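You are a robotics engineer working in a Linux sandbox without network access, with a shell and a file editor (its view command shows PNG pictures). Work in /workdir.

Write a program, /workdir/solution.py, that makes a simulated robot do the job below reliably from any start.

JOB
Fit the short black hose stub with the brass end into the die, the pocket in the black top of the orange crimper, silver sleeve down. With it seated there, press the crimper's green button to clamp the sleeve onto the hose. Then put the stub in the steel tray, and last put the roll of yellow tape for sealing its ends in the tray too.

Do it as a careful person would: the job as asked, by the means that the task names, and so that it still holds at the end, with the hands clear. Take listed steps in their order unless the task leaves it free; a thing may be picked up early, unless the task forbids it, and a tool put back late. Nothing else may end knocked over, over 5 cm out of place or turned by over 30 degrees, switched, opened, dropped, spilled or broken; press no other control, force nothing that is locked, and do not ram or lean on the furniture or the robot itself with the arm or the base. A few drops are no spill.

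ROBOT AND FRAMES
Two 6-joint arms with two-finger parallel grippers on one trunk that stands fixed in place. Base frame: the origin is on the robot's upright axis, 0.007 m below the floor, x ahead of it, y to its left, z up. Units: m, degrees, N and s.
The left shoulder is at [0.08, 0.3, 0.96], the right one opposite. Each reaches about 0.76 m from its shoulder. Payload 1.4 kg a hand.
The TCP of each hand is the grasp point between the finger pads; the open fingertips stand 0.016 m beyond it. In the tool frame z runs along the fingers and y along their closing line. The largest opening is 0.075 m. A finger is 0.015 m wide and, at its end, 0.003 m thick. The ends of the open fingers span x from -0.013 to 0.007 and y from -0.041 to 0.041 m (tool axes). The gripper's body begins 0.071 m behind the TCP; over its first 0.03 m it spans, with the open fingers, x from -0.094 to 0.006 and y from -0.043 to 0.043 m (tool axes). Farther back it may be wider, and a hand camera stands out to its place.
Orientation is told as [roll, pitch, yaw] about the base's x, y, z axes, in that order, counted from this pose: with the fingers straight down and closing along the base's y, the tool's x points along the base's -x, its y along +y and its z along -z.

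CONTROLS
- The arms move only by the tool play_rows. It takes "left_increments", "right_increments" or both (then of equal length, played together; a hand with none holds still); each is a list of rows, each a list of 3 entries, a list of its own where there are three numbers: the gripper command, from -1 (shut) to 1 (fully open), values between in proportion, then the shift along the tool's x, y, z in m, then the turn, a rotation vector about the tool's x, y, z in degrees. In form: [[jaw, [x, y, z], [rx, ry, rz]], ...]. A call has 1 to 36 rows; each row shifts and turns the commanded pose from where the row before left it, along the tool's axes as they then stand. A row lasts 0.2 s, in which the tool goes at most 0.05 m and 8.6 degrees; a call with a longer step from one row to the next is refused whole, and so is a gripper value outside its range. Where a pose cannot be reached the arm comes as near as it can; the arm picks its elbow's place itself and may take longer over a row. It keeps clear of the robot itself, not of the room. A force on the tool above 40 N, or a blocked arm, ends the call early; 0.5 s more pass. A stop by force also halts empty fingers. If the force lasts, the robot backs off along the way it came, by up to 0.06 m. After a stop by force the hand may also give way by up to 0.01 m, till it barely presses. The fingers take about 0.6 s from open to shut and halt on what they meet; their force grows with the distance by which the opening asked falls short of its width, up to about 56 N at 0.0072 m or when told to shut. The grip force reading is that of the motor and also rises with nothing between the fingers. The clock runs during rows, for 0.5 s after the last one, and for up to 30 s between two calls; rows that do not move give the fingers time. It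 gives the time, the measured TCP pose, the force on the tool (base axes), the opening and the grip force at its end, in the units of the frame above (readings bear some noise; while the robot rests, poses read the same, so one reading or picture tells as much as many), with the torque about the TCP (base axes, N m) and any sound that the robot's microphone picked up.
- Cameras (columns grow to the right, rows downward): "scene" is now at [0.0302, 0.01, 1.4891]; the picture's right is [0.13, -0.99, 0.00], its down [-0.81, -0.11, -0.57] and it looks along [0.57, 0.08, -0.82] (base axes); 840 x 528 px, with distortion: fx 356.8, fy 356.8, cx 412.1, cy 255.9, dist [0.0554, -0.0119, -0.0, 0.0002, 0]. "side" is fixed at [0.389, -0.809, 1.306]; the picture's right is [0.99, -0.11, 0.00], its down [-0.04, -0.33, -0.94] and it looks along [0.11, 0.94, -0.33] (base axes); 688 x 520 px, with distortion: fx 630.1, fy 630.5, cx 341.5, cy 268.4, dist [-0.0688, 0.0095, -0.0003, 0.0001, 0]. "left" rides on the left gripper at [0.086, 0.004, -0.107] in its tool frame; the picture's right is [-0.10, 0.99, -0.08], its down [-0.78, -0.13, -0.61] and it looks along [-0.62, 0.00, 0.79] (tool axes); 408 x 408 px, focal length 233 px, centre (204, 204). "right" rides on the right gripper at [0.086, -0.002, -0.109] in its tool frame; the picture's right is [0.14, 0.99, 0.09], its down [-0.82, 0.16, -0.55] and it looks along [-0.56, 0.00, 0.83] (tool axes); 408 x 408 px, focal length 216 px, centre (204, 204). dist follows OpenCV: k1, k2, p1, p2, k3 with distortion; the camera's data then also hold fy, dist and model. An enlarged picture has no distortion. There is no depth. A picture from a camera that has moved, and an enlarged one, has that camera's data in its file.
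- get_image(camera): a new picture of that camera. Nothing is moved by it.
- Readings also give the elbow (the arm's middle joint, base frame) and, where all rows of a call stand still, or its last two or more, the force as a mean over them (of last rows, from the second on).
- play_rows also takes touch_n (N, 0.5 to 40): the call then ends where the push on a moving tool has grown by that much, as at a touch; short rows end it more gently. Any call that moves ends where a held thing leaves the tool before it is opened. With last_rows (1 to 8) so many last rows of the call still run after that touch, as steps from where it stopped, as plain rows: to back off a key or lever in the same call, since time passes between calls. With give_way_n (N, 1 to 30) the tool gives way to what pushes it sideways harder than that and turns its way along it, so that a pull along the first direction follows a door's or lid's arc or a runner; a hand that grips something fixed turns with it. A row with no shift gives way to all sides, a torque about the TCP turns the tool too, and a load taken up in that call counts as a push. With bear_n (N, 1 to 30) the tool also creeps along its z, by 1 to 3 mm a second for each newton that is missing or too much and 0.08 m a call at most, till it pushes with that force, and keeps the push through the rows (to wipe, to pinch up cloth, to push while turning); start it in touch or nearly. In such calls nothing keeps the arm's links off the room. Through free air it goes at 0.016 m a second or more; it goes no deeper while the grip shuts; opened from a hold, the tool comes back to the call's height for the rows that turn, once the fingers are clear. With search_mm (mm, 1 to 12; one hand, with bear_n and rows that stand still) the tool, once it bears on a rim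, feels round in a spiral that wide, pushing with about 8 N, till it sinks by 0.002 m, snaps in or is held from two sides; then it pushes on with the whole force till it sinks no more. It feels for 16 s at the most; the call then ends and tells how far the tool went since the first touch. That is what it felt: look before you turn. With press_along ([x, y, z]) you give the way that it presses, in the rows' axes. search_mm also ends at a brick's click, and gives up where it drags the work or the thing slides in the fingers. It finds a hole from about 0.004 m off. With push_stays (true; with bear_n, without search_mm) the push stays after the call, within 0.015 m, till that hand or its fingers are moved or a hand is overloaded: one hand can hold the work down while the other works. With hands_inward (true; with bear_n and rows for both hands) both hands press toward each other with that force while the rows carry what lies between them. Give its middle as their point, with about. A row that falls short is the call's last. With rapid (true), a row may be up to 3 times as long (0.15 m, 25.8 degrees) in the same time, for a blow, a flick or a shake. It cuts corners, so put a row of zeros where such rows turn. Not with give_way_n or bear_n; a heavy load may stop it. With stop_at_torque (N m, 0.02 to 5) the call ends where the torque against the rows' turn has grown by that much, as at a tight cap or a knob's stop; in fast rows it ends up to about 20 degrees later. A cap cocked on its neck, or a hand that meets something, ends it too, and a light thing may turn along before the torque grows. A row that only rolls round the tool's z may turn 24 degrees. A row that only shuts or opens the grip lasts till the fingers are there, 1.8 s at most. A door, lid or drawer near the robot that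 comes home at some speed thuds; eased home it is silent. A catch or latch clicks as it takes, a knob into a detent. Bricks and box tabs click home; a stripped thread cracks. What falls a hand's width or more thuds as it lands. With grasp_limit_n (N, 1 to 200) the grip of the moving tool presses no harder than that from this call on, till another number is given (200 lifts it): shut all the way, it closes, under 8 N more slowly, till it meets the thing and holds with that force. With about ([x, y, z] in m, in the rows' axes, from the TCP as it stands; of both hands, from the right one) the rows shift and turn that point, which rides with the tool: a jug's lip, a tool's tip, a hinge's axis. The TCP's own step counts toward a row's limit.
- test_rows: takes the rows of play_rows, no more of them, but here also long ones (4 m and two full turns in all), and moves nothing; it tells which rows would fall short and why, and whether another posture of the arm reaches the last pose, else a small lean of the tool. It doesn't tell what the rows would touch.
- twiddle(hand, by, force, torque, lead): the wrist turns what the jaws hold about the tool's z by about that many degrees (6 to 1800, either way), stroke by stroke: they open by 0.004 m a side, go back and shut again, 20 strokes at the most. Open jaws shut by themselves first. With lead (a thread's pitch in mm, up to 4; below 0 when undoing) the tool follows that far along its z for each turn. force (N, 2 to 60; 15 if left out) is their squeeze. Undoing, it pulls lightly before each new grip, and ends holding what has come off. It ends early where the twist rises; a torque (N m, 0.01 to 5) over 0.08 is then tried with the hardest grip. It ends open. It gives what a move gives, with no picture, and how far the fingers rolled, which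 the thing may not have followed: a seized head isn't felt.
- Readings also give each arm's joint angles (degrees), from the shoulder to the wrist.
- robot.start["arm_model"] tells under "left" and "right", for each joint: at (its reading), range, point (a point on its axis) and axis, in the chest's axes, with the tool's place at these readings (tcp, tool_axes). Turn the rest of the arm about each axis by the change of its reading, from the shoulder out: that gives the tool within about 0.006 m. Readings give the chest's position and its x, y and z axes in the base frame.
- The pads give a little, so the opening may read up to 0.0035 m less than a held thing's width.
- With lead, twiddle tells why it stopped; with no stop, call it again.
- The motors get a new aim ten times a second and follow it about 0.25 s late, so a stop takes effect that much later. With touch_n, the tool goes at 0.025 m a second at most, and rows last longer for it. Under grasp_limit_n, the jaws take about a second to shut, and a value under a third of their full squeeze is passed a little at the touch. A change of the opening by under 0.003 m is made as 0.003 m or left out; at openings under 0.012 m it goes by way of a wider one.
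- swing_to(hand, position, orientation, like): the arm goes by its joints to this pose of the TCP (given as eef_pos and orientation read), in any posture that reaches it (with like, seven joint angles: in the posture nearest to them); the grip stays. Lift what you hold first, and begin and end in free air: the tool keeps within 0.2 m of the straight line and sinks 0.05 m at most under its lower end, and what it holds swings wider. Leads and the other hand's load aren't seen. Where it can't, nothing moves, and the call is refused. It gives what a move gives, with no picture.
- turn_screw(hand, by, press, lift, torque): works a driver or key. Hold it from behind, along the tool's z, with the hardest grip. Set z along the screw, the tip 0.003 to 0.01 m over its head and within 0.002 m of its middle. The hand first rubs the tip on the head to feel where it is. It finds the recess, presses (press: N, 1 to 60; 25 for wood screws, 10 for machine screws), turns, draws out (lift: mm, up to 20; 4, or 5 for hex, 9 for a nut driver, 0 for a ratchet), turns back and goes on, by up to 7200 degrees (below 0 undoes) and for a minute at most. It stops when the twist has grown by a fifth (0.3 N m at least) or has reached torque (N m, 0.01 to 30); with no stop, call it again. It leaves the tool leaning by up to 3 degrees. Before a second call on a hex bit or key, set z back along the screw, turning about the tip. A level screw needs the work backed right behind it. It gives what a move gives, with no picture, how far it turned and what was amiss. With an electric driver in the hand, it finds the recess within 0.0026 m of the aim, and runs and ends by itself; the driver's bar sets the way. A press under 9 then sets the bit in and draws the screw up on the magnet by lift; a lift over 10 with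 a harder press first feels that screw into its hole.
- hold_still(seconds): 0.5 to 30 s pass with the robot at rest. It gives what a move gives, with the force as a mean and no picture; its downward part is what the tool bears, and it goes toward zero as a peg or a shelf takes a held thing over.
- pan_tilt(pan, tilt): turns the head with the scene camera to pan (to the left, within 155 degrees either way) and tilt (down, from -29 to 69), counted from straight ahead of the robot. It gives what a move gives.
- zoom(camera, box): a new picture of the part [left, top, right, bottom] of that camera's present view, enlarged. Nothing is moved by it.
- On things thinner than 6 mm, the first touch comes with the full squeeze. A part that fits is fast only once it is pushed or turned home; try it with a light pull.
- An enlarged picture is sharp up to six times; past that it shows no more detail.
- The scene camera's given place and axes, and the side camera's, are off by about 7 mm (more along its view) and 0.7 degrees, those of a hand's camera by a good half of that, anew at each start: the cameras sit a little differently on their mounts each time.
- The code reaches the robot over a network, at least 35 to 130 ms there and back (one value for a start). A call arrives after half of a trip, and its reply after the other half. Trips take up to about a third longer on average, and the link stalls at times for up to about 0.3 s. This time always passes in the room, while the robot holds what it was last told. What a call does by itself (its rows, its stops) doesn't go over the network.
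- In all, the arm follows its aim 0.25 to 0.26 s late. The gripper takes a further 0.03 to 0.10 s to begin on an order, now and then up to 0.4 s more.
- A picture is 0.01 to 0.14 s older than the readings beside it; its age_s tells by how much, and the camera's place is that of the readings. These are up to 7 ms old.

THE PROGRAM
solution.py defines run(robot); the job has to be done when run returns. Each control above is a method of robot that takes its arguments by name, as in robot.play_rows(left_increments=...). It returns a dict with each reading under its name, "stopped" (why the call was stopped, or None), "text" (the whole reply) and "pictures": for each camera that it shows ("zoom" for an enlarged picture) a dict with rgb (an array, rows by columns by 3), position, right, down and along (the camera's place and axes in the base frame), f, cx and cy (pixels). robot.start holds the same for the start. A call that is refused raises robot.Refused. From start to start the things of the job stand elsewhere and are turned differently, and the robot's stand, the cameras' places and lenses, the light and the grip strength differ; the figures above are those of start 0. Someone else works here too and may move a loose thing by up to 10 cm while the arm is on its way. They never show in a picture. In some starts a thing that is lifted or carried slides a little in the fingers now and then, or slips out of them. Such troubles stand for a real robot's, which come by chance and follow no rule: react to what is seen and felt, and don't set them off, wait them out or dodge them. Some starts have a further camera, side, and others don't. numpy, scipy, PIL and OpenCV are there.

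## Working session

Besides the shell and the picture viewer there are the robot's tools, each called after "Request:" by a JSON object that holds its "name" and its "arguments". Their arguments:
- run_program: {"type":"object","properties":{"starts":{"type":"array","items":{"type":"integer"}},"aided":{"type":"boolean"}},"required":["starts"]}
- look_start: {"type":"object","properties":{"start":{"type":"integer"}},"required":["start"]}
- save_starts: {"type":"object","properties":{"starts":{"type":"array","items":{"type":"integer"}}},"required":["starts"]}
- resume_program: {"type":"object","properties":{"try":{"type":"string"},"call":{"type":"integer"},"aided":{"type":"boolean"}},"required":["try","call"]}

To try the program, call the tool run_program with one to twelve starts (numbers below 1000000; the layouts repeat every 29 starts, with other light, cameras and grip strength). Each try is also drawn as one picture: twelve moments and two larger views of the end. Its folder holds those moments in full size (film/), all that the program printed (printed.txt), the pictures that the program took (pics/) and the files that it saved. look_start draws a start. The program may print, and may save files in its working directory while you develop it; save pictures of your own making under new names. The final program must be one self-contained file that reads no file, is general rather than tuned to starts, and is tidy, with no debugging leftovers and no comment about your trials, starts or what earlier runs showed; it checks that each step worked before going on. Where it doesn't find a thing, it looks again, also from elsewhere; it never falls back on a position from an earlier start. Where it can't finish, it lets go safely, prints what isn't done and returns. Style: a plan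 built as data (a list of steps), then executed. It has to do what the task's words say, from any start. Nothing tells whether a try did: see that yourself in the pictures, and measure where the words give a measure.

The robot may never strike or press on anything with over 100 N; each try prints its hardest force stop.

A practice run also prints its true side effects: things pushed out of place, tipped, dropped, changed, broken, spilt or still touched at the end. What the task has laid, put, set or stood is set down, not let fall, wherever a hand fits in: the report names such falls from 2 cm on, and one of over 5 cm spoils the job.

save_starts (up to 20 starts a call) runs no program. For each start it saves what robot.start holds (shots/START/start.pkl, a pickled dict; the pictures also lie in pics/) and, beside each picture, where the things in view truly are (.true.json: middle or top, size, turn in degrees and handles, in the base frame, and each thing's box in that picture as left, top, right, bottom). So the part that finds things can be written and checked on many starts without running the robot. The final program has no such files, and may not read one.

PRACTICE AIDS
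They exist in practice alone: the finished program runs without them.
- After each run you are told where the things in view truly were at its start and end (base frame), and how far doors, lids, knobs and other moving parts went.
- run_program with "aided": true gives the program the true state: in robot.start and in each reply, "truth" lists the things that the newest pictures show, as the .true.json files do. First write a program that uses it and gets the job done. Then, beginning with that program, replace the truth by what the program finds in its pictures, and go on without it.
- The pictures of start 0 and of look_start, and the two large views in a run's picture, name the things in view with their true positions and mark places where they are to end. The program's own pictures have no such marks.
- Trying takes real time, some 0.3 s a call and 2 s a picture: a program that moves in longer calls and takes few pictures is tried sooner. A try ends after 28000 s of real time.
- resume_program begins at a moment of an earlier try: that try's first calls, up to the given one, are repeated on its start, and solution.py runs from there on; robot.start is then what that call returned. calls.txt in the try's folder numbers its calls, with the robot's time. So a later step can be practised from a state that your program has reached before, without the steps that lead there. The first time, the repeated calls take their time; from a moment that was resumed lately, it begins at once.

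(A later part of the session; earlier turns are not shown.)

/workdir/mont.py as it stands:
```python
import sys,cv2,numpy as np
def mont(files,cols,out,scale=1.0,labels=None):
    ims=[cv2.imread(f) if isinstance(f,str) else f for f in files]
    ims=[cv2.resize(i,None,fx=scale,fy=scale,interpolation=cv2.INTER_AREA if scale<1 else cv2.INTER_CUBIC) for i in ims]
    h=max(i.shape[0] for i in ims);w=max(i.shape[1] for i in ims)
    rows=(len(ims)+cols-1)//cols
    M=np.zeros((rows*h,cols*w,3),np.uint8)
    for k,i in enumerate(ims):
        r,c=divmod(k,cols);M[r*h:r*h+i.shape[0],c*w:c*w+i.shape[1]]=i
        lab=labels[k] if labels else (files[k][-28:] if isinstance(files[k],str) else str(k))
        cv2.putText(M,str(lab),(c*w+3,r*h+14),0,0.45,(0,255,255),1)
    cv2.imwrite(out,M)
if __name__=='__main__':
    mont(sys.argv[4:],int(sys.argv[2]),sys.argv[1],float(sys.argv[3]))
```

```bash
cd /workdir && sed -n 368,410p src/h_job.py; cat devwrap.py; cat summ.py; cat mk.sh sh.sh; cat e8.py
```

```text
    if job.tray.R[:, 0] @ before.R[:, 0] < 0:
        job.tray = job.tray @ Pose(np.zeros(3), rot("z", 180))
    for kind in contents:
        job.lying[kind] = job.tray @ before.inverse() @ job.lying[kind]
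    return norm(job.tray.out(corners) - before.out(corners)).max()


def set_down(job, arm, place):
    """Lower a hovering load till it is borne, and let go if it lies flat."""
    kind, guess = arm.kind, arm.pose() @ arm.load
    view = job.head.look(guess.out(kind.shape), 0.05)
    hide_hand(view, arm)
    seen, (score,) = kind.fit([view], guess, [0.006, 0.006, 0.003], 1.0)
    if score > kind.match:
        place = place.shifted(flat((guess.out(kind.shape) - seen.out(kind.shape)).mean(0)))
    arm.go(raised(arm, place, 0.04, place.p), 0.01, 0.003)
    for height in (0.012, -0.004, -0.009, -0.014, -0.02):
        if not arm.slide(raised(arm, place, height, place.p), 0.005) or arm.pose().p[2] > place.p[2] + height + 0.006:
            break
    see_load(arm)
    laid = arm.pose() @ arm.load
    if laid.out(kind.shape)[:, 2].max() > job.bench + kind.resting_height:
        arm.slide(raised(arm, place, 0.07, place.p), 0.012)
        raise Trouble(f"the {kind.name} came down on something")
    let_go(job, arm, kind.release)
    job.lying[kind] = laid


def lay_on_bench(job, arm, drawback=lambda pose: 0.0):
    """Set a load down on the free strip of the bench in front of the crimper."""
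    strip = job.crimper @ Pose([-0.205, 0.1, 0], np.eye(3))
    plan = functools.partial(plan_place, area=strip, half=np.array([0.105, 0.34]), drawback=drawback)
    place = hover_over(job, arm, plan)
    if place is None:
        raise Trouble("no free place on the bench is in reach")
    set_down(job, arm, place)


def in_tray(job, kind, pose):
    places = job.tray.into(pose.out(kind.shape))
    return np.all(np.abs(places[:, :2]) < TRAY_HALF + 0.005) and places[:, 2].mean() < TRAY_RIM




# ======================= development wrapper (not part of the final program)
import pickle, time as _time, traceback as _tb
np.set_printoptions(precision=1, suppress=True, linewidth=200)
import builtins as _b
_out=open('dev.txt','w')
def dp(*a): _b.print(*a,file=_out,flush=True)
def print(*a): dp(*a); (_b.print(*a) if not str(a[0]).startswith(('Done:','   ')) else None)
class D:
    log=[]; n=0; depth=0; truth={}; job=None; cases=[]; robot=None
def _strip(r): return {k:v for k,v in r.items() if k!='pictures'}
_call=Link.call
def _logcall(self,control,**a):
    try: r=_call(self,control,**a)
    except Trouble as e: print('REFUSED',e); raise
    D.n+=1
    for p in (r.get('pictures') or {}).values(): p['number']=D.n
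    for t in r.get('truth') or []: D.truth[t['name']]=t
    D.log.append((D.n,control,a,_strip(r)))
    tx=r.get('text','')
    if r.get('stopped') or 'out of reach' in tx: print(f'   !! call {D.n} {control}:',r.get('stopped'),tx.split('time_s')[0][:300].replace('\n',' '))
    for line in tx.split('\n'):
        if 'sound' in line.lower() or 'heard' in line.lower(): print(f'   ~~ call {D.n}',line[:200])
    return r
Link.call=_logcall
_vinit=View.__init__
def _vi(self,p): _vinit(self,p); self.number=p.get('number',0)
View.__init__=_vi
_jinit=Job.__init__
def _ji(self,robot):
    _jinit(self,robot); D.job=self
    for t in robot.start.get('truth') or []: D.truth[t['name']]=t
    D.first=dict(D.truth)
Job.__init__=_ji
def _tc():
    T=D.first if 'crimp button' in D.first else D.truth
    if 'crimp button' not in T: return None
    if 'crimp button' not in D.first: D.first=dict(D.truth)
    b=T['crimp button'];y=bearing(b['axis'])
    if 'crimper jaw' in T: y=(y+bearing(np.array(T['crimper jaw']['centre'])-b['centre'])-bearing([.0995,.0653]))/2
    R=rot('z',y);P=Pose(np.array(b['centre'])+R@[.0995,.0997,-.036],R)
    d=D.truth.get('crimper die')
    if d and 'top' in d: P.p[:2]=d['top'][:2]
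    return P
def W(name):
    c=_tc()
    if c is None or name not in D.truth or D.job.crimper is None: return np.full(3,np.nan)
    return D.job.crimper.out(c.into(D.truth[name].get('centre',D.truth[name].get('top',[np.nan]*3))))
def _pack(x):
    if isinstance(x,View): return ('view',x.number,x.pose.p,x.pose.R)
    if isinstance(x,Pose): return ('pose',x.p,x.R)
    if isinstance(x,(list,tuple)): return [_pack(y) for y in x]
    return x
def _wrap(name,report):
    if name not in globals(): return
    f=globals()[name]
    def g(*a,**k):
        if D.depth: return f(*a,**k)
        before=_pack(a);t=_time.process_time();D.depth=1
        try: r=f(*a,**k)
        finally: D.depth=0
        t=_time.process_time()-t
        D.cases.append(dict(name=name,args=before,kw=k,result=_pack(r),n=D.n,crimper=_pack(D.job.crimper),truth={n:(W(n),dict(D.truth[n])) for n in D.truth}))
        print(f'   [{D.n}] {name} {t:.1f}s',report(r,*a));return r
    globals()[name]=g
NSTUB,NTRAY,NTAPE='hydraulic hose stub','parts tray','electrical tape roll'
def _rs(r,*a):
    if r is None: return None
    s=r[0] if isinstance(r,tuple) else r
    if s is None: return r
    return f"score {np.round(r[1],2).tolist() if isinstance(r,tuple) else ''} foot {D.job.crimper.into(s.p)*1e3} lean {lean_of(s):.1f} (true {D.truth.get(NSTUB,{}).get('tilt')}) err {(along_stub(s,.075)-W(NSTUB))*1e3}"
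def _rt(name):
    def f(r,*a):
        if r is None or r[0] is None: return r
        p=r[0].p if isinstance(r[0],Pose) else r[0]
        return f"score {np.round(r[1],2)} at {p*1e3} err {(p-W(name))*1e3}"+(f" yaw {bearing(r[0].R[:,0]):.0f}/{D.truth.get(name,{}).get('yaw')}" if isinstance(r[0],Pose) else '')
    return f
_wrap('fit_mount',lambda r,v,o:f'{r[1]:.2f} {(r[0].p-v.pose.p)*1e3}')
_wrap('align_to_crimper',lambda r,*a:f'{r:.2f}')
_wrap('fit_stub',_rs);_wrap('find_stub',_rs);_wrap('stub_likenesses',lambda r,*a:len(r));_wrap('jaw_travel',lambda r,*a:f"{r*1e3:.1f} true {D.truth.get('crimper jaw',{}).get('now')} tip {(D.job.crimper.into(D.job.right.pose().out(SHUT_TIP))-BUTTON_FACE)*1e3} F {D.job.link.state['right_force']}");_wrap('find_drill_press',lambda r,*a:r and (r[0]*1e3,r[1]*1e3))
for _n in('find_tray','fit_tray'): _wrap(_n,_rt(NTRAY))
for _n in('find_tape','fit_tape'): _wrap(_n,_rt(NTAPE))
STUB.fit=fit_stub;TAPE.fit=fit_tape
_sl=see_load
def see_load(arm):
    r=_sl(arm);print(f'   [{D.n}] slid {r*1e3:.1f} mid',arm.load.out(arm.kind.shape).mean(0)*1e3,'axis',arm.load.R[:,2]*100,'open',arm.opening());return r
def _rp(r,arm,room,shapes,*a):
    if r is None: return None
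    z=r.R[:,2]
    return f"{arm.hand} pitch {np.degrees(np.arccos(-z[2])):.0f} q {arm.solve(r)[0]} reach {arm.spare_reach(r)*1e3:.0f} leeway {np.sort(room.leeway(shapes,r))[:3]}"
_cp=choose_pose
def choose_pose(*a):
    t=_time.process_time();r=_cp(*a);print(f'   [{D.n}] choose_pose {_time.process_time()-t:.1f}s',_rp(r.pose,*a),'cost %.1f'%r.cost);return r
_lg=let_go
def let_go(job,arm,*a):
    n=NTAPE if arm.kind is TAPE else NSTUB;print("     offset",arm.offset_at_die*1e3,"q2 %.0f"%arm.joints()[2])
    print(f'   [{D.n}] let_go lag',(arm.pose().p-arm.aimed().p)*1e3,'F',D.job.link.state[arm.hand+'_force'],'true height',(W(n)[2]-D.job.bench)*1e3,'tilt',D.truth.get(n,{}).get('tilt'));p=W(n);_lg(job,arm,*a);print('     moved',(W(n)-p)*1e3)
_gr=Arm.grip
def _grip(self,o,*a):
    lag=(self.pose().p-self.aimed().p)*1e3;r=_gr(self,o,*a)
    if o==0: print(f'   [{D.n}] grip {r} lag',lag)
    return r
Arm.grip=_grip
_run=run
def run(robot):
    D.robot=robot
    try: _run(robot)
    finally:
        pickle.dump(dict(log=D.log,cases=D.cases,start=_strip(robot.start)),open('dev.pkl','wb'))
        print('calls',D.n,'time',D.job.link.state['time_s'])
import sys,re,glob,numpy as np
def nums(s): return [float(x) for x in re.findall(r'-?\d+\.?\d*|nan',s)]
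for r in sys.argv[1:]:
  for d in sorted(glob.glob(f'runs/{int(r):03d}_*'),key=lambda d:int(d.split('start')[1].split('_')[0])):
    o=[];lastload=None
    for l in open(d+'/dev.txt'):
        l=l.strip()
        if l.startswith(('Could','Not','!!','REF')): o.append('\n      '+l[:150]+'\n     ')
        elif l.startswith('~~') and 'click' not in l: o.append(l)
        elif l.startswith('Done: seat') or l.startswith('Done: see that the stub is in') or l.startswith('Done: see that the stub stayed'): o.append('|')
        elif ' grip ' in l and 'grip 0.0 ' not in l: x=nums(l);o.append('G%.1f'%(x[1]*1e3)+('(lag%.0f)'%np.linalg.norm(x[2:5]) if np.linalg.norm(x[2:5])>4 else ''));lastload=None
        elif ' slid ' in l:
            x=nums(l)
            if x[-1]<.04:
                a=np.array(x[5:8])/100;t=-x[2]/a[0];ld='L%.0f/%.0f/%.0f°'%(75+t,x[4]+a[2]*t,np.degrees(np.arcsin(a[2])))
            else: ld='L%.0f/%.0f'%(x[2],x[4])
            if lastload is None or x[1]>5: o.append(ld+('(s%.0f)'%x[1] if x[1]>5 else ''))
            lastload=ld
        elif 'choose_pose' in l and 'None' not in l:
            c=nums(l.split('cost')[1])[0];le=nums(l.split('leeway')[1])[0]
            if c>1.5 or le<.45: o.append('%s:c%.1f,l%.1f'%(l.split()[3][0],c,le))
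        elif l.startswith('offset'):
            x=nums(l)
            if not any(k.startswith('off') for k in o): o.append('off%.0f,%.0f,%.0f q%.0f'%(*x[:3],x[4]))
        elif 'let_go' in l:
            x=nums(l.split('true height')[1]);o.append('let h%.0f t%s'%(x[0],x[1] if len(x)>1 else ''))
        elif l.startswith('moved'): x=nums(l);o.append('m%.0f,%.0f'%(np.hypot(*x[:2]),x[2]))
        elif 'jaw_travel' in l: o.append('J%.0f'%nums(l.split('s ',1)[1])[0])
        elif 'align_to' in l and nums(l)[-1]<.75: o.append('align%.2f'%nums(l)[-1])
        elif 'fit_mount' in l and nums(l)[2]<.5: o.append('mount%.2f'%nums(l)[2])
        elif 'find_tray' in l and nums(l.split('score')[1])[0]<.55: o.append('tray%.2f'%nums(l.split('score')[1])[0])
        elif 'fit_stub' in l or 'find_stub' in l:
            s=nums(l.split('score')[1].split(']')[0])
            if len(s)==2 and np.mean(s)<.45: o.append('st%.2f'%np.mean(s))
    print(d.split('start')[1]+':',' '.join(o))
#!/bin/sh
cd /workdir; cat src/*.py $1 devwrap.py > solution.py && python3 -m py_compile solution.py && wc -l solution.py
#!/bin/sh
# compact view of a dev log: sh.sh DIR [from-pattern]
sed -n "/${2:-find the tray}/,\$p" $1/dev.txt | cut -c1-165 | awk '!s[$1 $2 $4]++ || /^Done|^Could|choose/' | grep -v 'find_tray\|find_tape\|likenesses' | awk '/fit_(stub|tape)/{k=$1; if(k==p)next; p=k} {print}' | sed 's/  */ /g'

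def snap(*a): return 0
def run(robot):
    _wrap('snap',lambda *a:'')
    job=Job(robot)
    for f in(check_hand_cameras,find_crimper,calibrate_arms,survey_bench,pick_up_stub): f(job)
    arm=job.right
    for sw,elev,pitch,roll in((12,28,85,0),(32,15,85,90),(30,34,25,90),(-15,50,70,0)):
        for k,q2 in enumerate((100,85,72,62,54,47,41,36,31,27,23,20,27,36,47,62,85)):
            q1=90-elev-(q2-13.8)*.49;q=np.array([sw,q1,q2,min(90-pitch-q1-q2+90,84),0,roll])
            P=arm.pose_at(q)
            if k==0: job.move(arm,P)
            else: arm.slide(P)
            if k==0: arm.look()
            snap('ext',arm.joints(),W(STUB),np.array(D.truth[STUB]['centre']),arm.error,arm.base,arm.load,job.link.state['right_elbow'])
```

```bash
cd /workdir && cat dev.py; cat ed.py
```

```text
import glob,pickle,json,sys,time
for _f in sorted(glob.glob('/workdir/src/*.py')): exec(compile(open(_f).read(),_f,'exec'))
from mont import mont
np.set_printoptions(precision=4,suppress=True,linewidth=170)
def load(f):
    p={k:(np.array(v) if isinstance(v,list) else v) for k,v in json.load(open(f+'.json')).items()};p['rgb']=cv2.imread(f+'.png')[...,::-1].copy();return p
def truth(s):
    T={}
    for f in glob.glob(f'shots/{s%29}/pics/*.true.json'):
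        for x in json.load(open(f))['things']: T[x['name']]=x
    return T
def true_crimper(s):
    T=truth(s);b=T['crimp button'];y=bearing(b['axis'])
    if 'crimper jaw' in T: y=(y+bearing(np.array(T['crimper jaw']['centre'])-b['centre'])-bearing([.0995,.0653]))/2
    R=rot('z',y);return Pose(np.array(b['centre'])+R@[.0995,.0997,-.036],R)
def logs(r): return pickle.load(open(sorted(glob.glob(f'runs/{r:03d}_*/log.pkl'))[-1],'rb'))
def bgr(v): return np.ascontiguousarray(v.rgb[...,::-1].astype(np.uint8))
def dots(im,px,c=(0,255,0),r=1):
    for p in np.reshape(px,(-1,2)):
        if np.all(np.abs(p)<5000): cv2.circle(im,(int(round(p[0]*8)),int(round(p[1]*8))),int(r*8),c,-1,cv2.LINE_AA,3)
    return im
def readpose(st,h): return Pose(st[h+'_eef_pos'],Rotation.from_euler('xyz',st[h+'_orientation'],degrees=True).as_matrix()@FINGERS_DOWN)
def alllogs(r):
    for f in sorted(glob.glob(f'runs/{r:03d}_*/log.pkl')): yield int(f.split('start')[1].split('/')[0].split('_')[0]),pickle.load(open(f,'rb'))

def rundirs(r): return sorted(glob.glob(f'runs/{r:03d}_*'),key=lambda d:int(d.split('start')[1].split('_')[0]))
import functools
@functools.lru_cache(64)
def devlog(d): return pickle.load(open(d+'/dev.pkl','rb'))
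def unpack(x,d):
    if isinstance(x,(tuple,list)) and len(x) and isinstance(x[0],str):
        if x[0]=='view' and isinstance(x,tuple):
            v=View(load(picfile(d,x[1])[:-4]));v.pose=Pose(x[2],x[3]);v.number=x[1];return v
        if x[0]=='pose' and isinstance(x,tuple): return Pose(x[1],x[2])
    if isinstance(x,list): return [unpack(y,d) for y in x]
    return x
def cases(d,name): return [c for c in devlog(d)['cases'] if c['name']==name]
def snaps(runs,tag):
    for r in runs:
        for d in rundirs(r):
            for c in cases(d,'snap'):
                if c['args'][0]==tag: yield d,unpack(c['args'][1],d),unpack(c['crimper'],d),c['truth']
NSTUB,NTRAY,NTAPE='hydraulic hose stub','parts tray','electrical tape roll'

def picfile(d,n):
    N=[e[0] for e in devlog(d)['log'] if e[1] in('zoom','get_image')]
    F=sorted((f for f in glob.glob(d+'/pics/*.png') if '/000_' not in f),key=lambda f:int(f.split('/')[-1].split('_')[0]))
    return F[N.index(n)]
def draw_stub(im,v,s,c=(0,255,0)):
    side=unit(np.cross(s.R[:,2],v.pose.p-s.p))
    L=[(0,SLEEVE_RADIUS),(SLEEVE_END,SLEEVE_RADIUS),(SLEEVE_END,HOSE_RADIUS),(BRASS_START,HOSE_RADIUS),(BRASS_START,BRASS_RADIUS),(STUB_LENGTH,BRASS_RADIUS)]
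    P=[along_stub(s,l)+side*r for l,r in L]+[along_stub(s,l)-side*r for l,r in L[::-1]]
    cv2.polylines(im,[(np.clip(v.pixels(np.array(P)),-3000,3000)*8).astype(np.int32)],True,c,1,cv2.LINE_AA,3);dots(im,v.pixels(along_stub(s,.14)),(0,0,255),2);return im
def sq(im):
    return im if im.shape[1]<500 else cv2.resize(im[:,156:684],(408,408),interpolation=cv2.INTER_AREA)
def showcases(d,name,ns=None,draw=True):
    A=[]
    for c in cases(d,name):
        if ns and c['n'] not in ns: continue
        a=unpack(c['args'],d);r=unpack(c['result'],d)
        for v in (a[0] if isinstance(a[0],list) else [x for x in a if isinstance(x,View)]):
            im=bgr(v)
            if draw and 'stub' in name: draw_stub(im,v,r[0])
            if draw and 'tape' in name and r[0]: dots(im,v.pixels(r[0].out(TAPE.shape)))
            if draw and 'tray' in name: cv2.polylines(im,[v.pixels(r[0].out(square(UP*TRAY_RIM,np.r_[TRAY_HALF,0]))).astype(np.int32)],True,(0,255,0),1)
            im=sq(im);cv2.putText(im,str(c['n']),(360,14),0,.45,(0,255,255));A.append(im)
    return A
def last(): return sorted(glob.glob('runs/*'))[-1]
def trace(d,h,a,b):
    for n,c,args,r in devlog(d)['log']:
        if a<=n<=b:
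            rows=args.get(h+'_increments')
            s=np.sum([x[1] for x in rows],0)*1e3 if rows else None
            if h+'_eef_pos' in r: print(n,c[:5],len(rows) if rows else '',None if s is None else np.round(readpose(r,h).R@s,1),'pos',np.round(np.array(r[h+'_eef_pos'])*1e3,1),'q',r[h+'_joint angles'],'F',r[h+'_force'],r[h+'_gripper_width'])
def cmds(d,h):
    L=devlog(d);st=L['start'];base=flat(st['arm_model'][h]['point'][0])+st['chest position']
    C=readpose(st,h)
    for n,c,args,r in L['log']:
        rows=args.get(h+'_increments')
        if rows:
            Q=[]
            for _,s,t in rows: C=Pose(C.out(s),C.R@turn(t));Q.append(inverse(C.shifted(-base))[0])
            if r['stopped'] or 'out of reach' in r['text']: C=readpose(r,h)
            yield n,np.array(Q),inverse(readpose(r,h).shifted(-base))[0],r
class Plot:
    def __init__(s,xl,yl,title='',size=(520,420),gx=None,gy=None):
        s.xl,s.yl,s.size=xl,yl,size;s.im=np.full((size[1],size[0],3),255,np.uint8)
        for x in (gx if gx is not None else np.linspace(*xl,6)):
            a=s.px(x,yl[0]);cv2.line(s.im,a,s.px(x,yl[1]),(220,)*3);cv2.putText(s.im,'%.3g'%x,(a[0]+2,a[1]-4),0,.4,(0,0,0))
        for y in (gy if gy is not None else np.linspace(*yl,7)):
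            a=s.px(xl[0],y);cv2.line(s.im,a,s.px(xl[1],y),(220,)*3);cv2.putText(s.im,'%.3g'%y,(a[0]+2,a[1]-4),0,.4,(0,0,0))
        cv2.putText(s.im,str(title),(200,16),0,.5,(0,0,0))
    def px(s,x,y): return int((x-s.xl[0])/(s.xl[1]-s.xl[0])*(s.size[0]-1)),int((s.yl[1]-y)/(s.yl[1]-s.yl[0])*(s.size[1]-1))
    def dots(s,X,Y,c,r=2):
        for x,y in zip(X,Y): cv2.circle(s.im,s.px(x,y),r,c,-1)
def moves(d,name,tol=.0015):
    p=None
    for n,c,a,r in devlog(d)['log']:
        for t in r.get('truth') or []:
            if t['name']==name:
                q=np.array(t['centre'])
                if p is not None and norm(q-p)>tol: print(d,n,c,[k[:5] for k in a if 'incr' in k],(q-p)*1e3);p=q
                if p is None:p=q
import glob
def rep(old,new,n=1):
    hits=[f for f in sorted(glob.glob('/workdir/src/*.py')) if old in open(f).read()]
    assert len(hits)==1,(len(hits),old)
    s=open(hits[0]).read();assert n==0 or s.count(old)==n,(s.count(old),old)
    open(hits[0],'w').write(s.replace(old,new))
def repdef(name,new):
    """replace a top-level def/class"""
    import re
    for f in sorted(glob.glob('/workdir/src/*.py')):
        s=open(f).read();m=re.search(r'^(def|class) '+name+r'\b.*?(?=^\n\n\S|\Z)',s,re.S|re.M)
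        if m:
            new=new.strip('\n')
            s=s[:m.start()]+new+'\n'+s[m.end():] if new else s[:m.start()]+s[m.end():].lstrip('\n')
            open(f,'w').write(s.rstrip('\n')+'\n');return
    raise KeyError(name)
```

```bash
cd /workdir && ./mk.sh && sed -n 352,372p src/h_job.py
```

```text
2007 solution.py
            return None
        job.move(arm, raised(arm, place, 0.07, place.p))
        arm.go(raised(arm, place, 0.05, place.p), 0.01, 0.004)
        if see_load(arm) < 0.007:
            if only_hidden or tray_has_stayed(job.tray_view, job.head.look(), job.tray):
                return place
            job.park(arm)
            only_hidden = follow_tray(job) < 0.008
    raise Trouble(f"the tray or the {arm.kind.name} does not keep still")


def follow_tray(job):
    """Find the tray anew, with what lies in it; gives how far it has moved."""
    contents = [kind for kind, pose in job.lying.items() if pose is not None and in_tray(job, kind, pose)]
    before, corners = job.tray, square(0, np.r_[TRAY_HALF, 0])
    locate_tray(job)
    if job.tray.R[:, 0] @ before.R[:, 0] < 0:
        job.tray = job.tray @ Pose(np.zeros(3), rot("z", 180))
    for kind in contents:
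        job.lying[kind] = job.tray @ before.inverse() @ job.lying[kind]
    return norm(job.tray.out(corners) - before.out(corners)).max()
```

Request:
{"name": "run_program", "arguments": {"starts": [0,1,3,5,7,8,9,10,14,15,16,17], "aided": true}}

```text
start 0: the program ran to its end; ended at 219 s after 156 calls; force stops 0; side effects: none; picture: runs/021_start0/film.png
truly, at the start (base frame, m): hydraulic hose stub middle [0.474, -0.128, 0.968], turned -103.0 degrees; crimp button middle [0.6, -0.296, 0.923], slid to -0.0 (shut 0.0, open 0.004); parts tray middle [0.499, 0.127, 0.904], turned -7.0 degrees; electrical tape roll middle [0.514, 0.281, 0.896], turned 26.0 degrees; rusty brake rotor middle [0.496, -0.617, 0.905], turned 88.0 degrees; wheel spacer middle [0.766, 0.205, 0.895], turned 37.0 degrees; crimper jaw middle [0.704, -0.24, 0.966], slid to 0.0 (shut 0.0, open 0.018)
truly, at the end (base frame, m): hydraulic hose stub middle [0.464, 0.11, 0.902], turned 69.0 degrees; crimp button middle [0.6, -0.296, 0.923], slid to -0.0 (shut 0.0, open 0.004); parts tray middle [0.499, 0.126, 0.904], turned -6.0 degrees; electrical tape roll middle [0.566, 0.131, 0.9], turned 24.0 degrees; rusty brake rotor middle [0.496, -0.617, 0.905], turned 88.0 degrees; drill press switch middle [0.644, 0.503, 1.357], turned to 0.0 degrees (shut 0.0, open 90.0); drill chuck middle [0.707, 0.497, 1.179], turned to 0.0 degrees (shut 0.0, open 360.0)
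truly, parts that move: crimp button slides from 0 (shut) to 4 (open) mm: -0 at the start, -0 to 2.5 on the way, -0 at the end; crimper jaw slides from 0 (shut) to 18 (open) mm: 0 at the start, 0 to 13.7 on the way, 0.7 at the end; drill chuck turns from 0 (shut) to 360 (open) degrees: 0 at the start, 0 to 0 on the way, 0 at the end; drill press switch turns from 0 (shut) to 90 (open) degrees: 0 at the start, 0 to 0 on the way, 0 at the end; drill quill slides from 0 (shut) to 85 (open) mm: -0 at the start, -0 to -0 on the way, -0 at the end
calls 156 time 217.6

start 1: the program ran to its end; ended at 223 s after 155 calls; force stops 0; side effects: none; picture: runs/021_start1/film.png
truly, at the start (base frame, m): hydraulic hose stub middle [0.462, -0.014, 0.97], turned -87.0 degrees; crimp button middle [0.616, -0.15, 0.925], slid to -0.0 (shut 0.0, open 0.004); parts tray middle [0.448, 0.183, 0.906], turned -109.0 degrees; electrical tape roll middle [0.484, 0.388, 0.898], turned -62.0 degrees; wheel spacer middle [0.618, 0.459, 0.897], turned 145.0 degrees; rusty brake rotor middle [0.602, -0.51, 0.907], turned 93.0 degrees
truly, at the end (base frame, m): hydraulic hose stub middle [0.459, 0.167, 0.905], turned -158.0 degrees; crimp button middle [0.616, -0.15, 0.925], slid to -0.0 (shut 0.0, open 0.004); parts tray middle [0.447, 0.183, 0.906], turned -109.0 degrees; electrical tape roll middle [0.401, 0.136, 0.902], turned -93.0 degrees; drill chuck middle [0.572, 0.649, 1.181], turned to 0.0 degrees (shut 0.0, open 360.0); drill press switch middle [0.51, 0.643, 1.359], turned to -0.0 degrees (shut 0.0, open 90.0); drill quill middle [0.572, 0.649, 1.304], slid to -0.0 (shut 0.0, open 0.085); rusty brake rotor middle [0.602, -0.51, 0.907],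 turned 93.0 degrees; wheel spacer middle [0.618, 0.459, 0.897], turned 145.0 degrees
truly, parts that move: crimp button slides from 0 (shut) to 4 (open) mm: -0 at the start, -0 to 4 on the way, -0 at the end; drill chuck turns from 0 (shut) to 360 (open) degrees: 0 at the start, 0 to 0 on the way, 0 at the end; drill press switch turns from 0 (shut) to 90 (open) degrees: -0 at the start, -0 to -0 on the way, -0 at the end; drill quill slides from 0 (shut) to 85 (open) mm: -0 at the start, -0 to -0 on the way, -0 at the end; drill feed lever turns from 0 (shut) to 85 (open) degrees: -0 at the start, -0 to -0 on the way, -0 at the end; crimper jaw slides from 0 (shut) to 18 (open) mm: 0 at the start, 0 to 14.1 on the way, 0.7 at the end
calls 155 time 221.7

start 3: the program ran to its end; ended at 229 s after 160 calls; force stops 0; side effects: none; picture: runs/021_start3/film.png
truly, at the start (base frame, m): hydraulic hose stub middle [0.491, -0.063, 0.953], turned -87.0 degrees; crimp button middle [0.638, -0.21, 0.908], slid to -0.0 (shut 0.0, open 0.004); parts tray middle [0.465, 0.121, 0.89], turned -72.0 degrees; electrical tape roll middle [0.431, 0.418, 0.882], turned -45.0 degrees; crimper jaw middle [0.733, -0.139, 0.951], slid to 0.0 (shut 0.0, open 0.018); rusty brake rotor middle [0.647, -0.626, 0.89], turned 111.0 degrees; wheel spacer middle [0.725, 0.333, 0.88], turned 133.0 degrees
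truly, at the end (base frame, m): hydraulic hose stub middle [0.444, 0.106, 0.888], turned -147.0 degrees; crimp button middle [0.638, -0.21, 0.908], slid to -0.0 (shut 0.0, open 0.004); parts tray middle [0.464, 0.121, 0.89], turned -72.0 degrees; electrical tape roll middle [0.463, 0.177, 0.886], turned -72.0 degrees; drill chuck middle [0.628, 0.591, 1.164], turned to 0.0 degrees (shut 0.0, open 360.0); drill press switch middle [0.565, 0.587, 1.342], turned to 0.0 degrees (shut 0.0, open 90.0); drill quill middle [0.628, 0.591, 1.287], slid to -0.0 (shut 0.0, open 0.085)
truly, parts that move: crimp button slides from 0 (shut) to 4 (open) mm: -0 at the start, -0 to 4 on the way, -0 at the end; crimper jaw slides from 0 (shut) to 18 (open) mm: 0 at the start, 0 to 14.2 on the way, 0.7 at the end; drill chuck turns from 0 (shut) to 360 (open) degrees: 0 at the start, 0 to 0 on the way, 0 at the end; drill press switch turns from 0 (shut) to 90 (open) degrees: 0 at the start, 0 to 0 on the way, 0 at the end; drill quill slides from 0 (shut) to 85 (open) mm: -0 at the start, -0 to -0 on the way, -0 at the end; drill feed lever turns from 0 (shut) to 85 (open) degrees: -0 at the start, -0 to -0 on the way, -0 at the end
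calls 160 time 227.9

start 5: the program ran to its end; ended at 232 s after 153 calls; force stops 0; side effects: none; picture: runs/021_start5/film.png
truly, at the start (base frame, m): hydraulic hose stub middle [0.476, -0.087, 0.966], turned -100.0 degrees; crimp button middle [0.604, -0.249, 0.921], slid to -0.0 (shut 0.0, open 0.004); parts tray middle [0.492, 0.113, 0.902], turned -88.0 degrees; electrical tape roll middle [0.462, 0.322, 0.894], turned -155.0 degrees; rusty brake rotor middle [0.529, -0.58, 0.903], turned 94.0 degrees; crimper jaw middle [0.707, -0.189, 0.964], slid to 0.0 (shut 0.0, open 0.018)
truly, at the end (base frame, m): hydraulic hose stub middle [0.468, 0.088, 0.9], turned -160.0 degrees; crimp button middle [0.604, -0.249, 0.921], slid to -0.0 (shut 0.0, open 0.004); parts tray middle [0.492, 0.114, 0.902], turned -88.0 degrees; electrical tape roll middle [0.507, 0.161, 0.898], turned -176.0 degrees; rusty brake rotor middle [0.529, -0.58, 0.903], turned 94.0 degrees; drill chuck middle [0.689, 0.548, 1.176], turned to 0.0 degrees (shut 0.0, open 360.0)
truly, parts that move: crimp button slides from 0 (shut) to 4 (open) mm: -0 at the start, -0 to 4 on the way, -0 at the end; crimper jaw slides from 0 (shut) to 18 (open) mm: 0 at the start, 0 to 14.1 on the way, 0.7 at the end; drill chuck turns from 0 (shut) to 360 (open) degrees: 0 at the start, 0 to 0 on the way, 0 at the end; drill quill slides from 0 (shut) to 85 (open) mm: -0 at the start, -0 to -0 on the way, -0 at the end; drill press switch turns from 0 (shut) to 90 (open) degrees: 0 at the start, 0 to 0 on the way, 0 at the end
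calls 153 time 231.0

start 7: the program ran to its end; ended at 255 s after 167 calls; force stops 0; side effects: none; picture: runs/021_start7/film.png
truly, at the start (base frame, m): hydraulic hose stub middle [0.437, -0.139, 0.967], turned -103.0 degrees; crimper die top [0.668, -0.226, 0.946], turned -97.0 degrees; crimp button middle [0.557, -0.313, 0.922], slid to -0.0 (shut 0.0, open 0.004); parts tray middle [0.457, 0.066, 0.904], turned 67.0 degrees; electrical tape roll middle [0.512, 0.28, 0.896], turned 134.0 degrees; crimper jaw middle [0.664, -0.26, 0.965], slid to 0.0 (shut 0.0, open 0.018); rusty brake rotor middle [0.458, -0.63, 0.904], turned 43.0 degrees; wheel spacer middle [0.726, 0.204, 0.894], turned 122.0 degrees
truly, at the end (base frame, m): hydraulic hose stub middle [0.446, 0.035, 0.902], turned -161.0 degrees; crimper die top [0.668, -0.226, 0.946], turned -97.0 degrees; crimp button middle [0.557, -0.313, 0.922], slid to -0.0 (shut 0.0, open 0.004); parts tray middle [0.457, 0.066, 0.904], turned 67.0 degrees; electrical tape roll middle [0.492, 0.106, 0.9], turned 117.0 degrees; rusty brake rotor middle [0.458, -0.63, 0.904], turned 43.0 degrees
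truly, parts that move: crimp button slides from 0 (shut) to 4 (open) mm: -0 at the start, -0 to 4 on the way, -0 at the end; crimper jaw slides from 0 (shut) to 18 (open) mm: 0 at the start, 0 to 14.2 on the way, 0.7 at the end; drill chuck turns from 0 (shut) to 360 (open) degrees: 0 at the start, 0 to 0 on the way, 0 at the end; drill press switch turns from 0 (shut) to 90 (open) degrees: 0 at the start, 0 to 0 on the way, 0 at the end; drill quill slides from 0 (shut) to 85 (open) mm: -0 at the start, -0 to -0 on the way, -0 at the end; drill feed lever turns from 0 (shut) to 85 (open) degrees: -0 at the start, -0 to -0 on the way, -0 at the end
Could not pick up the tape: the roll is no longer where it was.
calls 167 time 254.0

start 8: the program ran to its end; ended at 243 s after 170 calls; force stops 0; side effects: none; picture: runs/021_start8/film.png
truly, at the start (base frame, m): hydraulic hose stub middle [0.466, -0.046, 0.951], turned -94.0 degrees; crimper die top [0.708, -0.095, 0.93], turned -87.0 degrees; crimp button middle [0.613, -0.199, 0.906], slid to -0.0 (shut 0.0, open 0.004); parts tray middle [0.471, 0.145, 0.888], turned -86.0 degrees; electrical tape roll middle [0.445, 0.351, 0.88], turned -85.0 degrees; wheel spacer middle [0.699, 0.402, 0.878], turned 81.0 degrees; rusty brake rotor middle [0.585, -0.618, 0.888], turned 111.0 degrees; crimper jaw middle [0.709, -0.129, 0.949], slid to 0.0 (shut 0.0, open 0.018)
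truly, at the end (base frame, m): hydraulic hose stub middle [0.488, 0.154, 0.886], turned -155.0 degrees; crimp button middle [0.613, -0.199, 0.906], slid to -0.0 (shut 0.0, open 0.004); parts tray middle [0.47, 0.145, 0.888], turned -86.0 degrees; electrical tape roll middle [0.444, 0.1, 0.884], turned -121.0 degrees; drill chuck middle [0.617, 0.602, 1.162], turned to 0.0 degrees (shut 0.0, open 360.0); drill press switch middle [0.554, 0.599, 1.34], turned to 0.0 degrees (shut 0.0, open 90.0); drill quill middle [0.617, 0.602, 1.285], slid to -0.0 (shut 0.0, open 0.085); rusty brake rotor middle [0.585, -0.618, 0.888], turned 111.0 degrees
truly, parts that move: crimp button slides from 0 (shut) to 4 (open) mm: -0 at the start, -0 to 4 on the way, -0 at the end; crimper jaw slides from 0 (shut) to 18 (open) mm: 0 at the start, 0 to 14.2 on the way, 0.7 at the end; drill chuck turns from 0 (shut) to 360 (open) degrees: 0 at the start, 0 to 0 on the way, 0 at the end; drill press switch turns from 0 (shut) to 90 (open) degrees: 0 at the start, 0 to 0 on the way, 0 at the end; drill quill slides from 0 (shut) to 85 (open) mm: -0 at the start, -0 to -0 on the way, -0 at the end; drill feed lever turns from 0 (shut) to 85 (open) degrees: -0 at the start, -0 to -0 on the way, -0 at the end
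Could not lay the tape in the tray: the roll slipped out of the fingers.
calls 170 time 242.0

start 9: the program ran to its end; ended at 238 s after 158 calls; force stops 0; side effects: none; picture: runs/021_start9/film.png
truly, at the start (base frame, m): hydraulic hose stub middle [0.456, -0.03, 0.96], turned -89.0 degrees; crimper die top [0.697, -0.074, 0.939], turned -88.0 degrees; crimp button middle [0.6, -0.176, 0.915], slid to -0.0 (shut 0.0, open 0.004); parts tray middle [0.508, 0.22, 0.896], turned 4.0 degrees; electrical tape roll middle [0.471, 0.437, 0.888], turned -133.0 degrees; rusty brake rotor middle [0.529, -0.515, 0.897], turned 55.0 degrees; wheel spacer middle [0.646, 0.415, 0.887], turned 105.0 degrees; crimper jaw middle [0.698, -0.108, 0.958], slid to 0.0 (shut 0.0, open 0.018)
truly, at the end (base frame, m): hydraulic hose stub middle [0.499, 0.257, 0.895], turned 74.0 degrees; crimp button middle [0.6, -0.176, 0.915], slid to -0.0 (shut 0.0, open 0.004); parts tray middle [0.507, 0.219, 0.896], turned 5.0 degrees; electrical tape roll middle [0.447, 0.194, 0.892], turned 171.0 degrees; rusty brake rotor middle [0.529, -0.515, 0.897], turned 55.0 degrees; drill chuck middle [0.617, 0.624, 1.171], turned to 0.0 degrees (shut 0.0, open 360.0); drill press switch middle [0.555, 0.623, 1.349], turned to 0.0 degrees (shut 0.0, open 90.0); drill quill middle [0.617, 0.624, 1.294], slid to -0.0 (shut 0.0, open 0.085)
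truly, parts that move: crimp button slides from 0 (shut) to 4 (open) mm: -0 at the start, -0 to 4 on the way, -0 at the end; crimper jaw slides from 0 (shut) to 18 (open) mm: 0 at the start, 0 to 13.5 on the way, 0.8 at the end; drill chuck turns from 0 (shut) to 360 (open) degrees: 0 at the start, 0 to 0 on the way, 0 at the end; drill press switch turns from 0 (shut) to 90 (open) degrees: 0 at the start, 0 to 0 on the way, 0 at the end; drill quill slides from 0 (shut) to 85 (open) mm: -0 at the start, -0 to -0 on the way, -0 at the end; drill feed lever turns from 0 (shut) to 85 (open) degrees: -0 at the start, -0 to -0 on the way, -0 at the end
calls 158 time 236.6

start 10: the program ran to its end; ended at 893 s after 517 calls; force stops 0; side effects: hose stub was dropped, not set down; hydraulic hose stub was let fall 6 cm into its place; picture: runs/021_start10/film.png
truly, at the start (base frame, m): hydraulic hose stub middle [0.549, -0.117, 0.969], turned -84.0 degrees; crimp button middle [0.672, -0.28, 0.924], slid to -0.0 (shut 0.0, open 0.004); parts tray middle [0.56, 0.088, 0.905], turned -82.0 degrees; electrical tape roll middle [0.672, 0.335, 0.897], turned 131.0 degrees; crimper jaw middle [0.777, -0.225, 0.967], slid to 0.0 (shut 0.0, open 0.018); rusty brake rotor middle [0.629, -0.659, 0.906], turned 33.0 degrees
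truly, at the end (base frame, m): hydraulic hose stub middle [0.613, -0.078, 0.905], turned 82.0 degrees; crimp button middle [0.672, -0.28, 0.924], slid to -0.0 (shut 0.0, open 0.004); parts tray middle [0.56, 0.088, 0.905], turned -82.0 degrees; electrical tape roll middle [0.615, 0.331, 0.897], turned 133.0 degrees
truly, parts that move: crimp button slides from 0 (shut) to 4 (open) mm: -0 at the start, -0 to -0 on the way, -0 at the end; crimper jaw slides from 0 (shut) to 18 (open) mm: 0 at the start, 0 to 0 on the way, 0 at the end; drill chuck turns from 0 (shut) to 360 (open) degrees: 0 at the start, 0 to 0 on the way, 0 at the end; drill quill slides from 0 (shut) to 85 (open) mm: -0 at the start, -0 to -0 on the way, -0 at the end
Could not pick up the stub: the stub slipped out of the fingers.
Could not pick up the stub: the hose stub is not to be seen.
Could not pick up the stub: the hose stub is not to be seen.
Could not pick up the stub: the hose stub is not to be seen.
Could not pick up the stub: the stub is no longer where it was.
Could not pick up the stub: the hose stub is not to be seen.
Not done: pick up the stub; seat the stub in the die; bring the hand to the button; see that the stub is seated; press the green button; see that the stub stayed seated; take the clamped stub; lay the stub in the tray; see that the stub is in the tray; pick up the tape; lay the tape in the tray; see that the tape is in the tray; clear the hands.
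calls 517 time 892.8

start 14: the program ran to its end; ended at 283 s after 197 calls; force stops 0; side effects: none; picture: runs/021_start14/film.png
truly, at the start (base frame, m): hydraulic hose stub middle [0.485, -0.098, 0.963], turned -97.0 degrees; crimp button middle [0.617, -0.262, 0.918], slid to -0.0 (shut 0.0, open 0.004); parts tray middle [0.522, 0.094, 0.899], turned 80.0 degrees; electrical tape roll middle [0.464, 0.308, 0.891], turned -130.0 degrees; wheel spacer middle [0.754, 0.355, 0.89], turned 138.0 degrees; crimper jaw middle [0.719, -0.201, 0.961], slid to 0.0 (shut 0.0, open 0.018); rusty brake rotor middle [0.517, -0.691, 0.9], turned 127.0 degrees
truly, at the end (base frame, m): hydraulic hose stub middle [0.505, 0.071, 0.897], turned -165.0 degrees; crimp button middle [0.617, -0.262, 0.918], slid to -0.0 (shut 0.0, open 0.004); parts tray middle [0.519, 0.094, 0.899], turned 79.0 degrees; electrical tape roll middle [0.551, 0.143, 0.895], turned -146.0 degrees; rusty brake rotor middle [0.517, -0.691, 0.9], turned 127.0 degrees; drill press switch middle [0.63, 0.538, 1.352], turned to -0.0 degrees (shut 0.0, open 90.0); drill chuck middle [0.693, 0.535, 1.173], turned to 0.0 degrees (shut 0.0, open 360.0)
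truly, parts that move: crimp button slides from 0 (shut) to 4 (open) mm: -0 at the start, -0 to 4 on the way, -0 at the end; crimper jaw slides from 0 (shut) to 18 (open) mm: 0 at the start, 0 to 14.2 on the way, 0.7 at the end; drill press switch turns from 0 (shut) to 90 (open) degrees: -0 at the start, -0 to -0 on the way, -0 at the end; drill chuck turns from 0 (shut) to 360 (open) degrees: 0 at the start, 0 to 0 on the way, 0 at the end; drill quill slides from 0 (shut) to 85 (open) mm: -0 at the start, -0 to -0 on the way, -0 at the end; drill feed lever turns from 0 (shut) to 85 (open) degrees: -0 at the start, -0 to -0 on the way, -0 at the end
Could not pick up the stub: the stub slipped out of the fingers.
calls 197 time 281.8

start 15: the program ran to its end; ended at 275 s after 179 calls; force stops 0; side effects: none; picture: runs/021_start15/film.png
truly, at the start (base frame, m): hydraulic hose stub middle [0.473, -0.106, 0.959], turned -103.0 degrees; crimp button middle [0.599, -0.271, 0.914], slid to -0.0 (shut 0.0, open 0.004); parts tray middle [0.518, 0.093, 0.895], turned 77.0 degrees; electrical tape roll middle [0.523, 0.336, 0.887], turned 68.0 degrees; wheel spacer middle [0.745, 0.262, 0.886], turned 68.0 degrees; crimper jaw middle [0.703, -0.213, 0.957], slid to 0.0 (shut 0.0, open 0.018); rusty brake rotor middle [0.514, -0.7, 0.896], turned 124.0 degrees
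truly, at the end (base frame, m): hydraulic hose stub middle [0.494, 0.064, 0.893], turned -166.0 degrees; crimp button middle [0.599, -0.271, 0.914], slid to -0.0 (shut 0.0, open 0.004); parts tray middle [0.517, 0.093, 0.895], turned 77.0 degrees; electrical tape roll middle [0.539, 0.134, 0.891], turned 52.0 degrees; rusty brake rotor middle [0.514, -0.7, 0.896], turned 124.0 degrees; drill press switch middle [0.637, 0.528, 1.348], turned to -0.0 degrees (shut 0.0, open 90.0); drill chuck middle [0.699, 0.524, 1.17], turned to 0.0 degrees (shut 0.0, open 360.0)
truly, parts that move: crimp button slides from 0 (shut) to 4 (open) mm: -0 at the start, -0 to 4 on the way, -0 at the end; crimper jaw slides from 0 (shut) to 18 (open) mm: 0 at the start, 0 to 14.1 on the way, 0.7 at the end; drill press switch turns from 0 (shut) to 90 (open) degrees: -0 at the start, -0 to -0 on the way, -0 at the end; drill chuck turns from 0 (shut) to 360 (open) degrees: 0 at the start, 0 to 0 on the way, 0 at the end; drill quill slides from 0 (shut) to 85 (open) mm: -0 at the start, -0 to -0 on the way, -0 at the end; drill feed lever turns from 0 (shut) to 85 (open) degrees: -0 at the start, -0 to -0 on the way, -0 at the end
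Could not pick up the tape: the roll is no longer where it was.
Could not lay the tape in the tray: the roll slipped out of the fingers.
calls 179 time 273.8

start 16: the program ran to its end; ended at 227 s after 158 calls; force stops 0; side effects: none; picture: runs/021_start16/film.png
truly, at the start (base frame, m): hydraulic hose stub middle [0.477, -0.027, 0.961], turned -93.0 degrees; crimp button middle [0.608, -0.189, 0.916], slid to -0.0 (shut 0.0, open 0.004); parts tray middle [0.526, 0.209, 0.898], turned 0.0 degrees; electrical tape roll middle [0.479, 0.359, 0.89], turned -139.0 degrees; rusty brake rotor middle [0.561, -0.509, 0.898], turned 53.0 degrees; wheel spacer middle [0.709, 0.336, 0.888], turned 115.0 degrees; crimper jaw middle [0.711, -0.128, 0.959], slid to 0.0 (shut 0.0, open 0.018)
truly, at the end (base frame, m): hydraulic hose stub middle [0.514, 0.24, 0.896], turned 76.0 degrees; crimp button middle [0.608, -0.189, 0.916], slid to -0.0 (shut 0.0, open 0.004); parts tray middle [0.526, 0.209, 0.898], turned 0.0 degrees; electrical tape roll middle [0.456, 0.188, 0.894], turned -154.0 degrees; rusty brake rotor middle [0.561, -0.509, 0.898], turned 53.0 degrees
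truly, parts that move: crimp button slides from 0 (shut) to 4 (open) mm: -0 at the start, -0 to 2.3 on the way, -0 at the end; crimper jaw slides from 0 (shut) to 18 (open) mm: 0 at the start, 0 to 13.4 on the way, 0.8 at the end; drill chuck turns from 0 (shut) to 360 (open) degrees: 0 at the start, 0 to 0 on the way, 0 at the end
calls 158 time 226.5

start 17: the program ran to its end; ended at 231 s after 154 calls; force stops 0; side effects: none; picture: runs/021_start17/film.png
truly, at the start (base frame, m): hydraulic hose stub middle [0.43, -0.107, 0.97], turned -87.0 degrees; crimp button middle [0.563, -0.273, 0.925], slid to -0.0 (shut 0.0, open 0.004); parts tray middle [0.484, 0.087, 0.906], turned 85.0 degrees; electrical tape roll middle [0.434, 0.341, 0.898], turned -168.0 degrees; wheel spacer middle [0.656, 0.317, 0.897], turned 142.0 degrees; crimper jaw middle [0.666, -0.213, 0.968], slid to 0.0 (shut 0.0, open 0.018); rusty brake rotor middle [0.513, -0.631, 0.907], turned 74.0 degrees
truly, at the end (base frame, m): hydraulic hose stub middle [0.466, 0.066, 0.905], turned -167.0 degrees; crimper die top [0.668, -0.179, 0.949], turned -93.0 degrees; crimp button middle [0.563, -0.273, 0.925], slid to -0.0 (shut 0.0, open 0.004); parts tray middle [0.482, 0.088, 0.906], turned 85.0 degrees; electrical tape roll middle [0.507, 0.144, 0.902], turned 179.0 degrees; rusty brake rotor middle [0.513, -0.631, 0.907], turned 74.0 degrees; drill chuck middle [0.649, 0.524, 1.181], turned to 0.0 degrees (shut 0.0, open 360.0); drill quill middle [0.649, 0.524, 1.304], slid to -0.0 (shut 0.0, open 0.085)
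truly, parts that move: crimp button slides from 0 (shut) to 4 (open) mm: -0 at the start, -0 to 4 on the way, -0 at the end; crimper jaw slides from 0 (shut) to 18 (open) mm: 0 at the start, 0 to 14.2 on the way, 0.7 at the end; drill chuck turns from 0 (shut) to 360 (open) degrees: 0 at the start, 0 to 0 on the way, 0 at the end; drill quill slides from 0 (shut) to 85 (open) mm: -0 at the start, -0 to -0 on the way, -0 at the end; drill feed lever turns from 0 (shut) to 85 (open) degrees: -0 at the start, -0 to -0 on the way, -0 at the end; drill press switch turns from 0 (shut) to 90 (open) degrees: 0 at the start, 0 to 0 on the way, 0 at the end
calls 154 time 229.7
```

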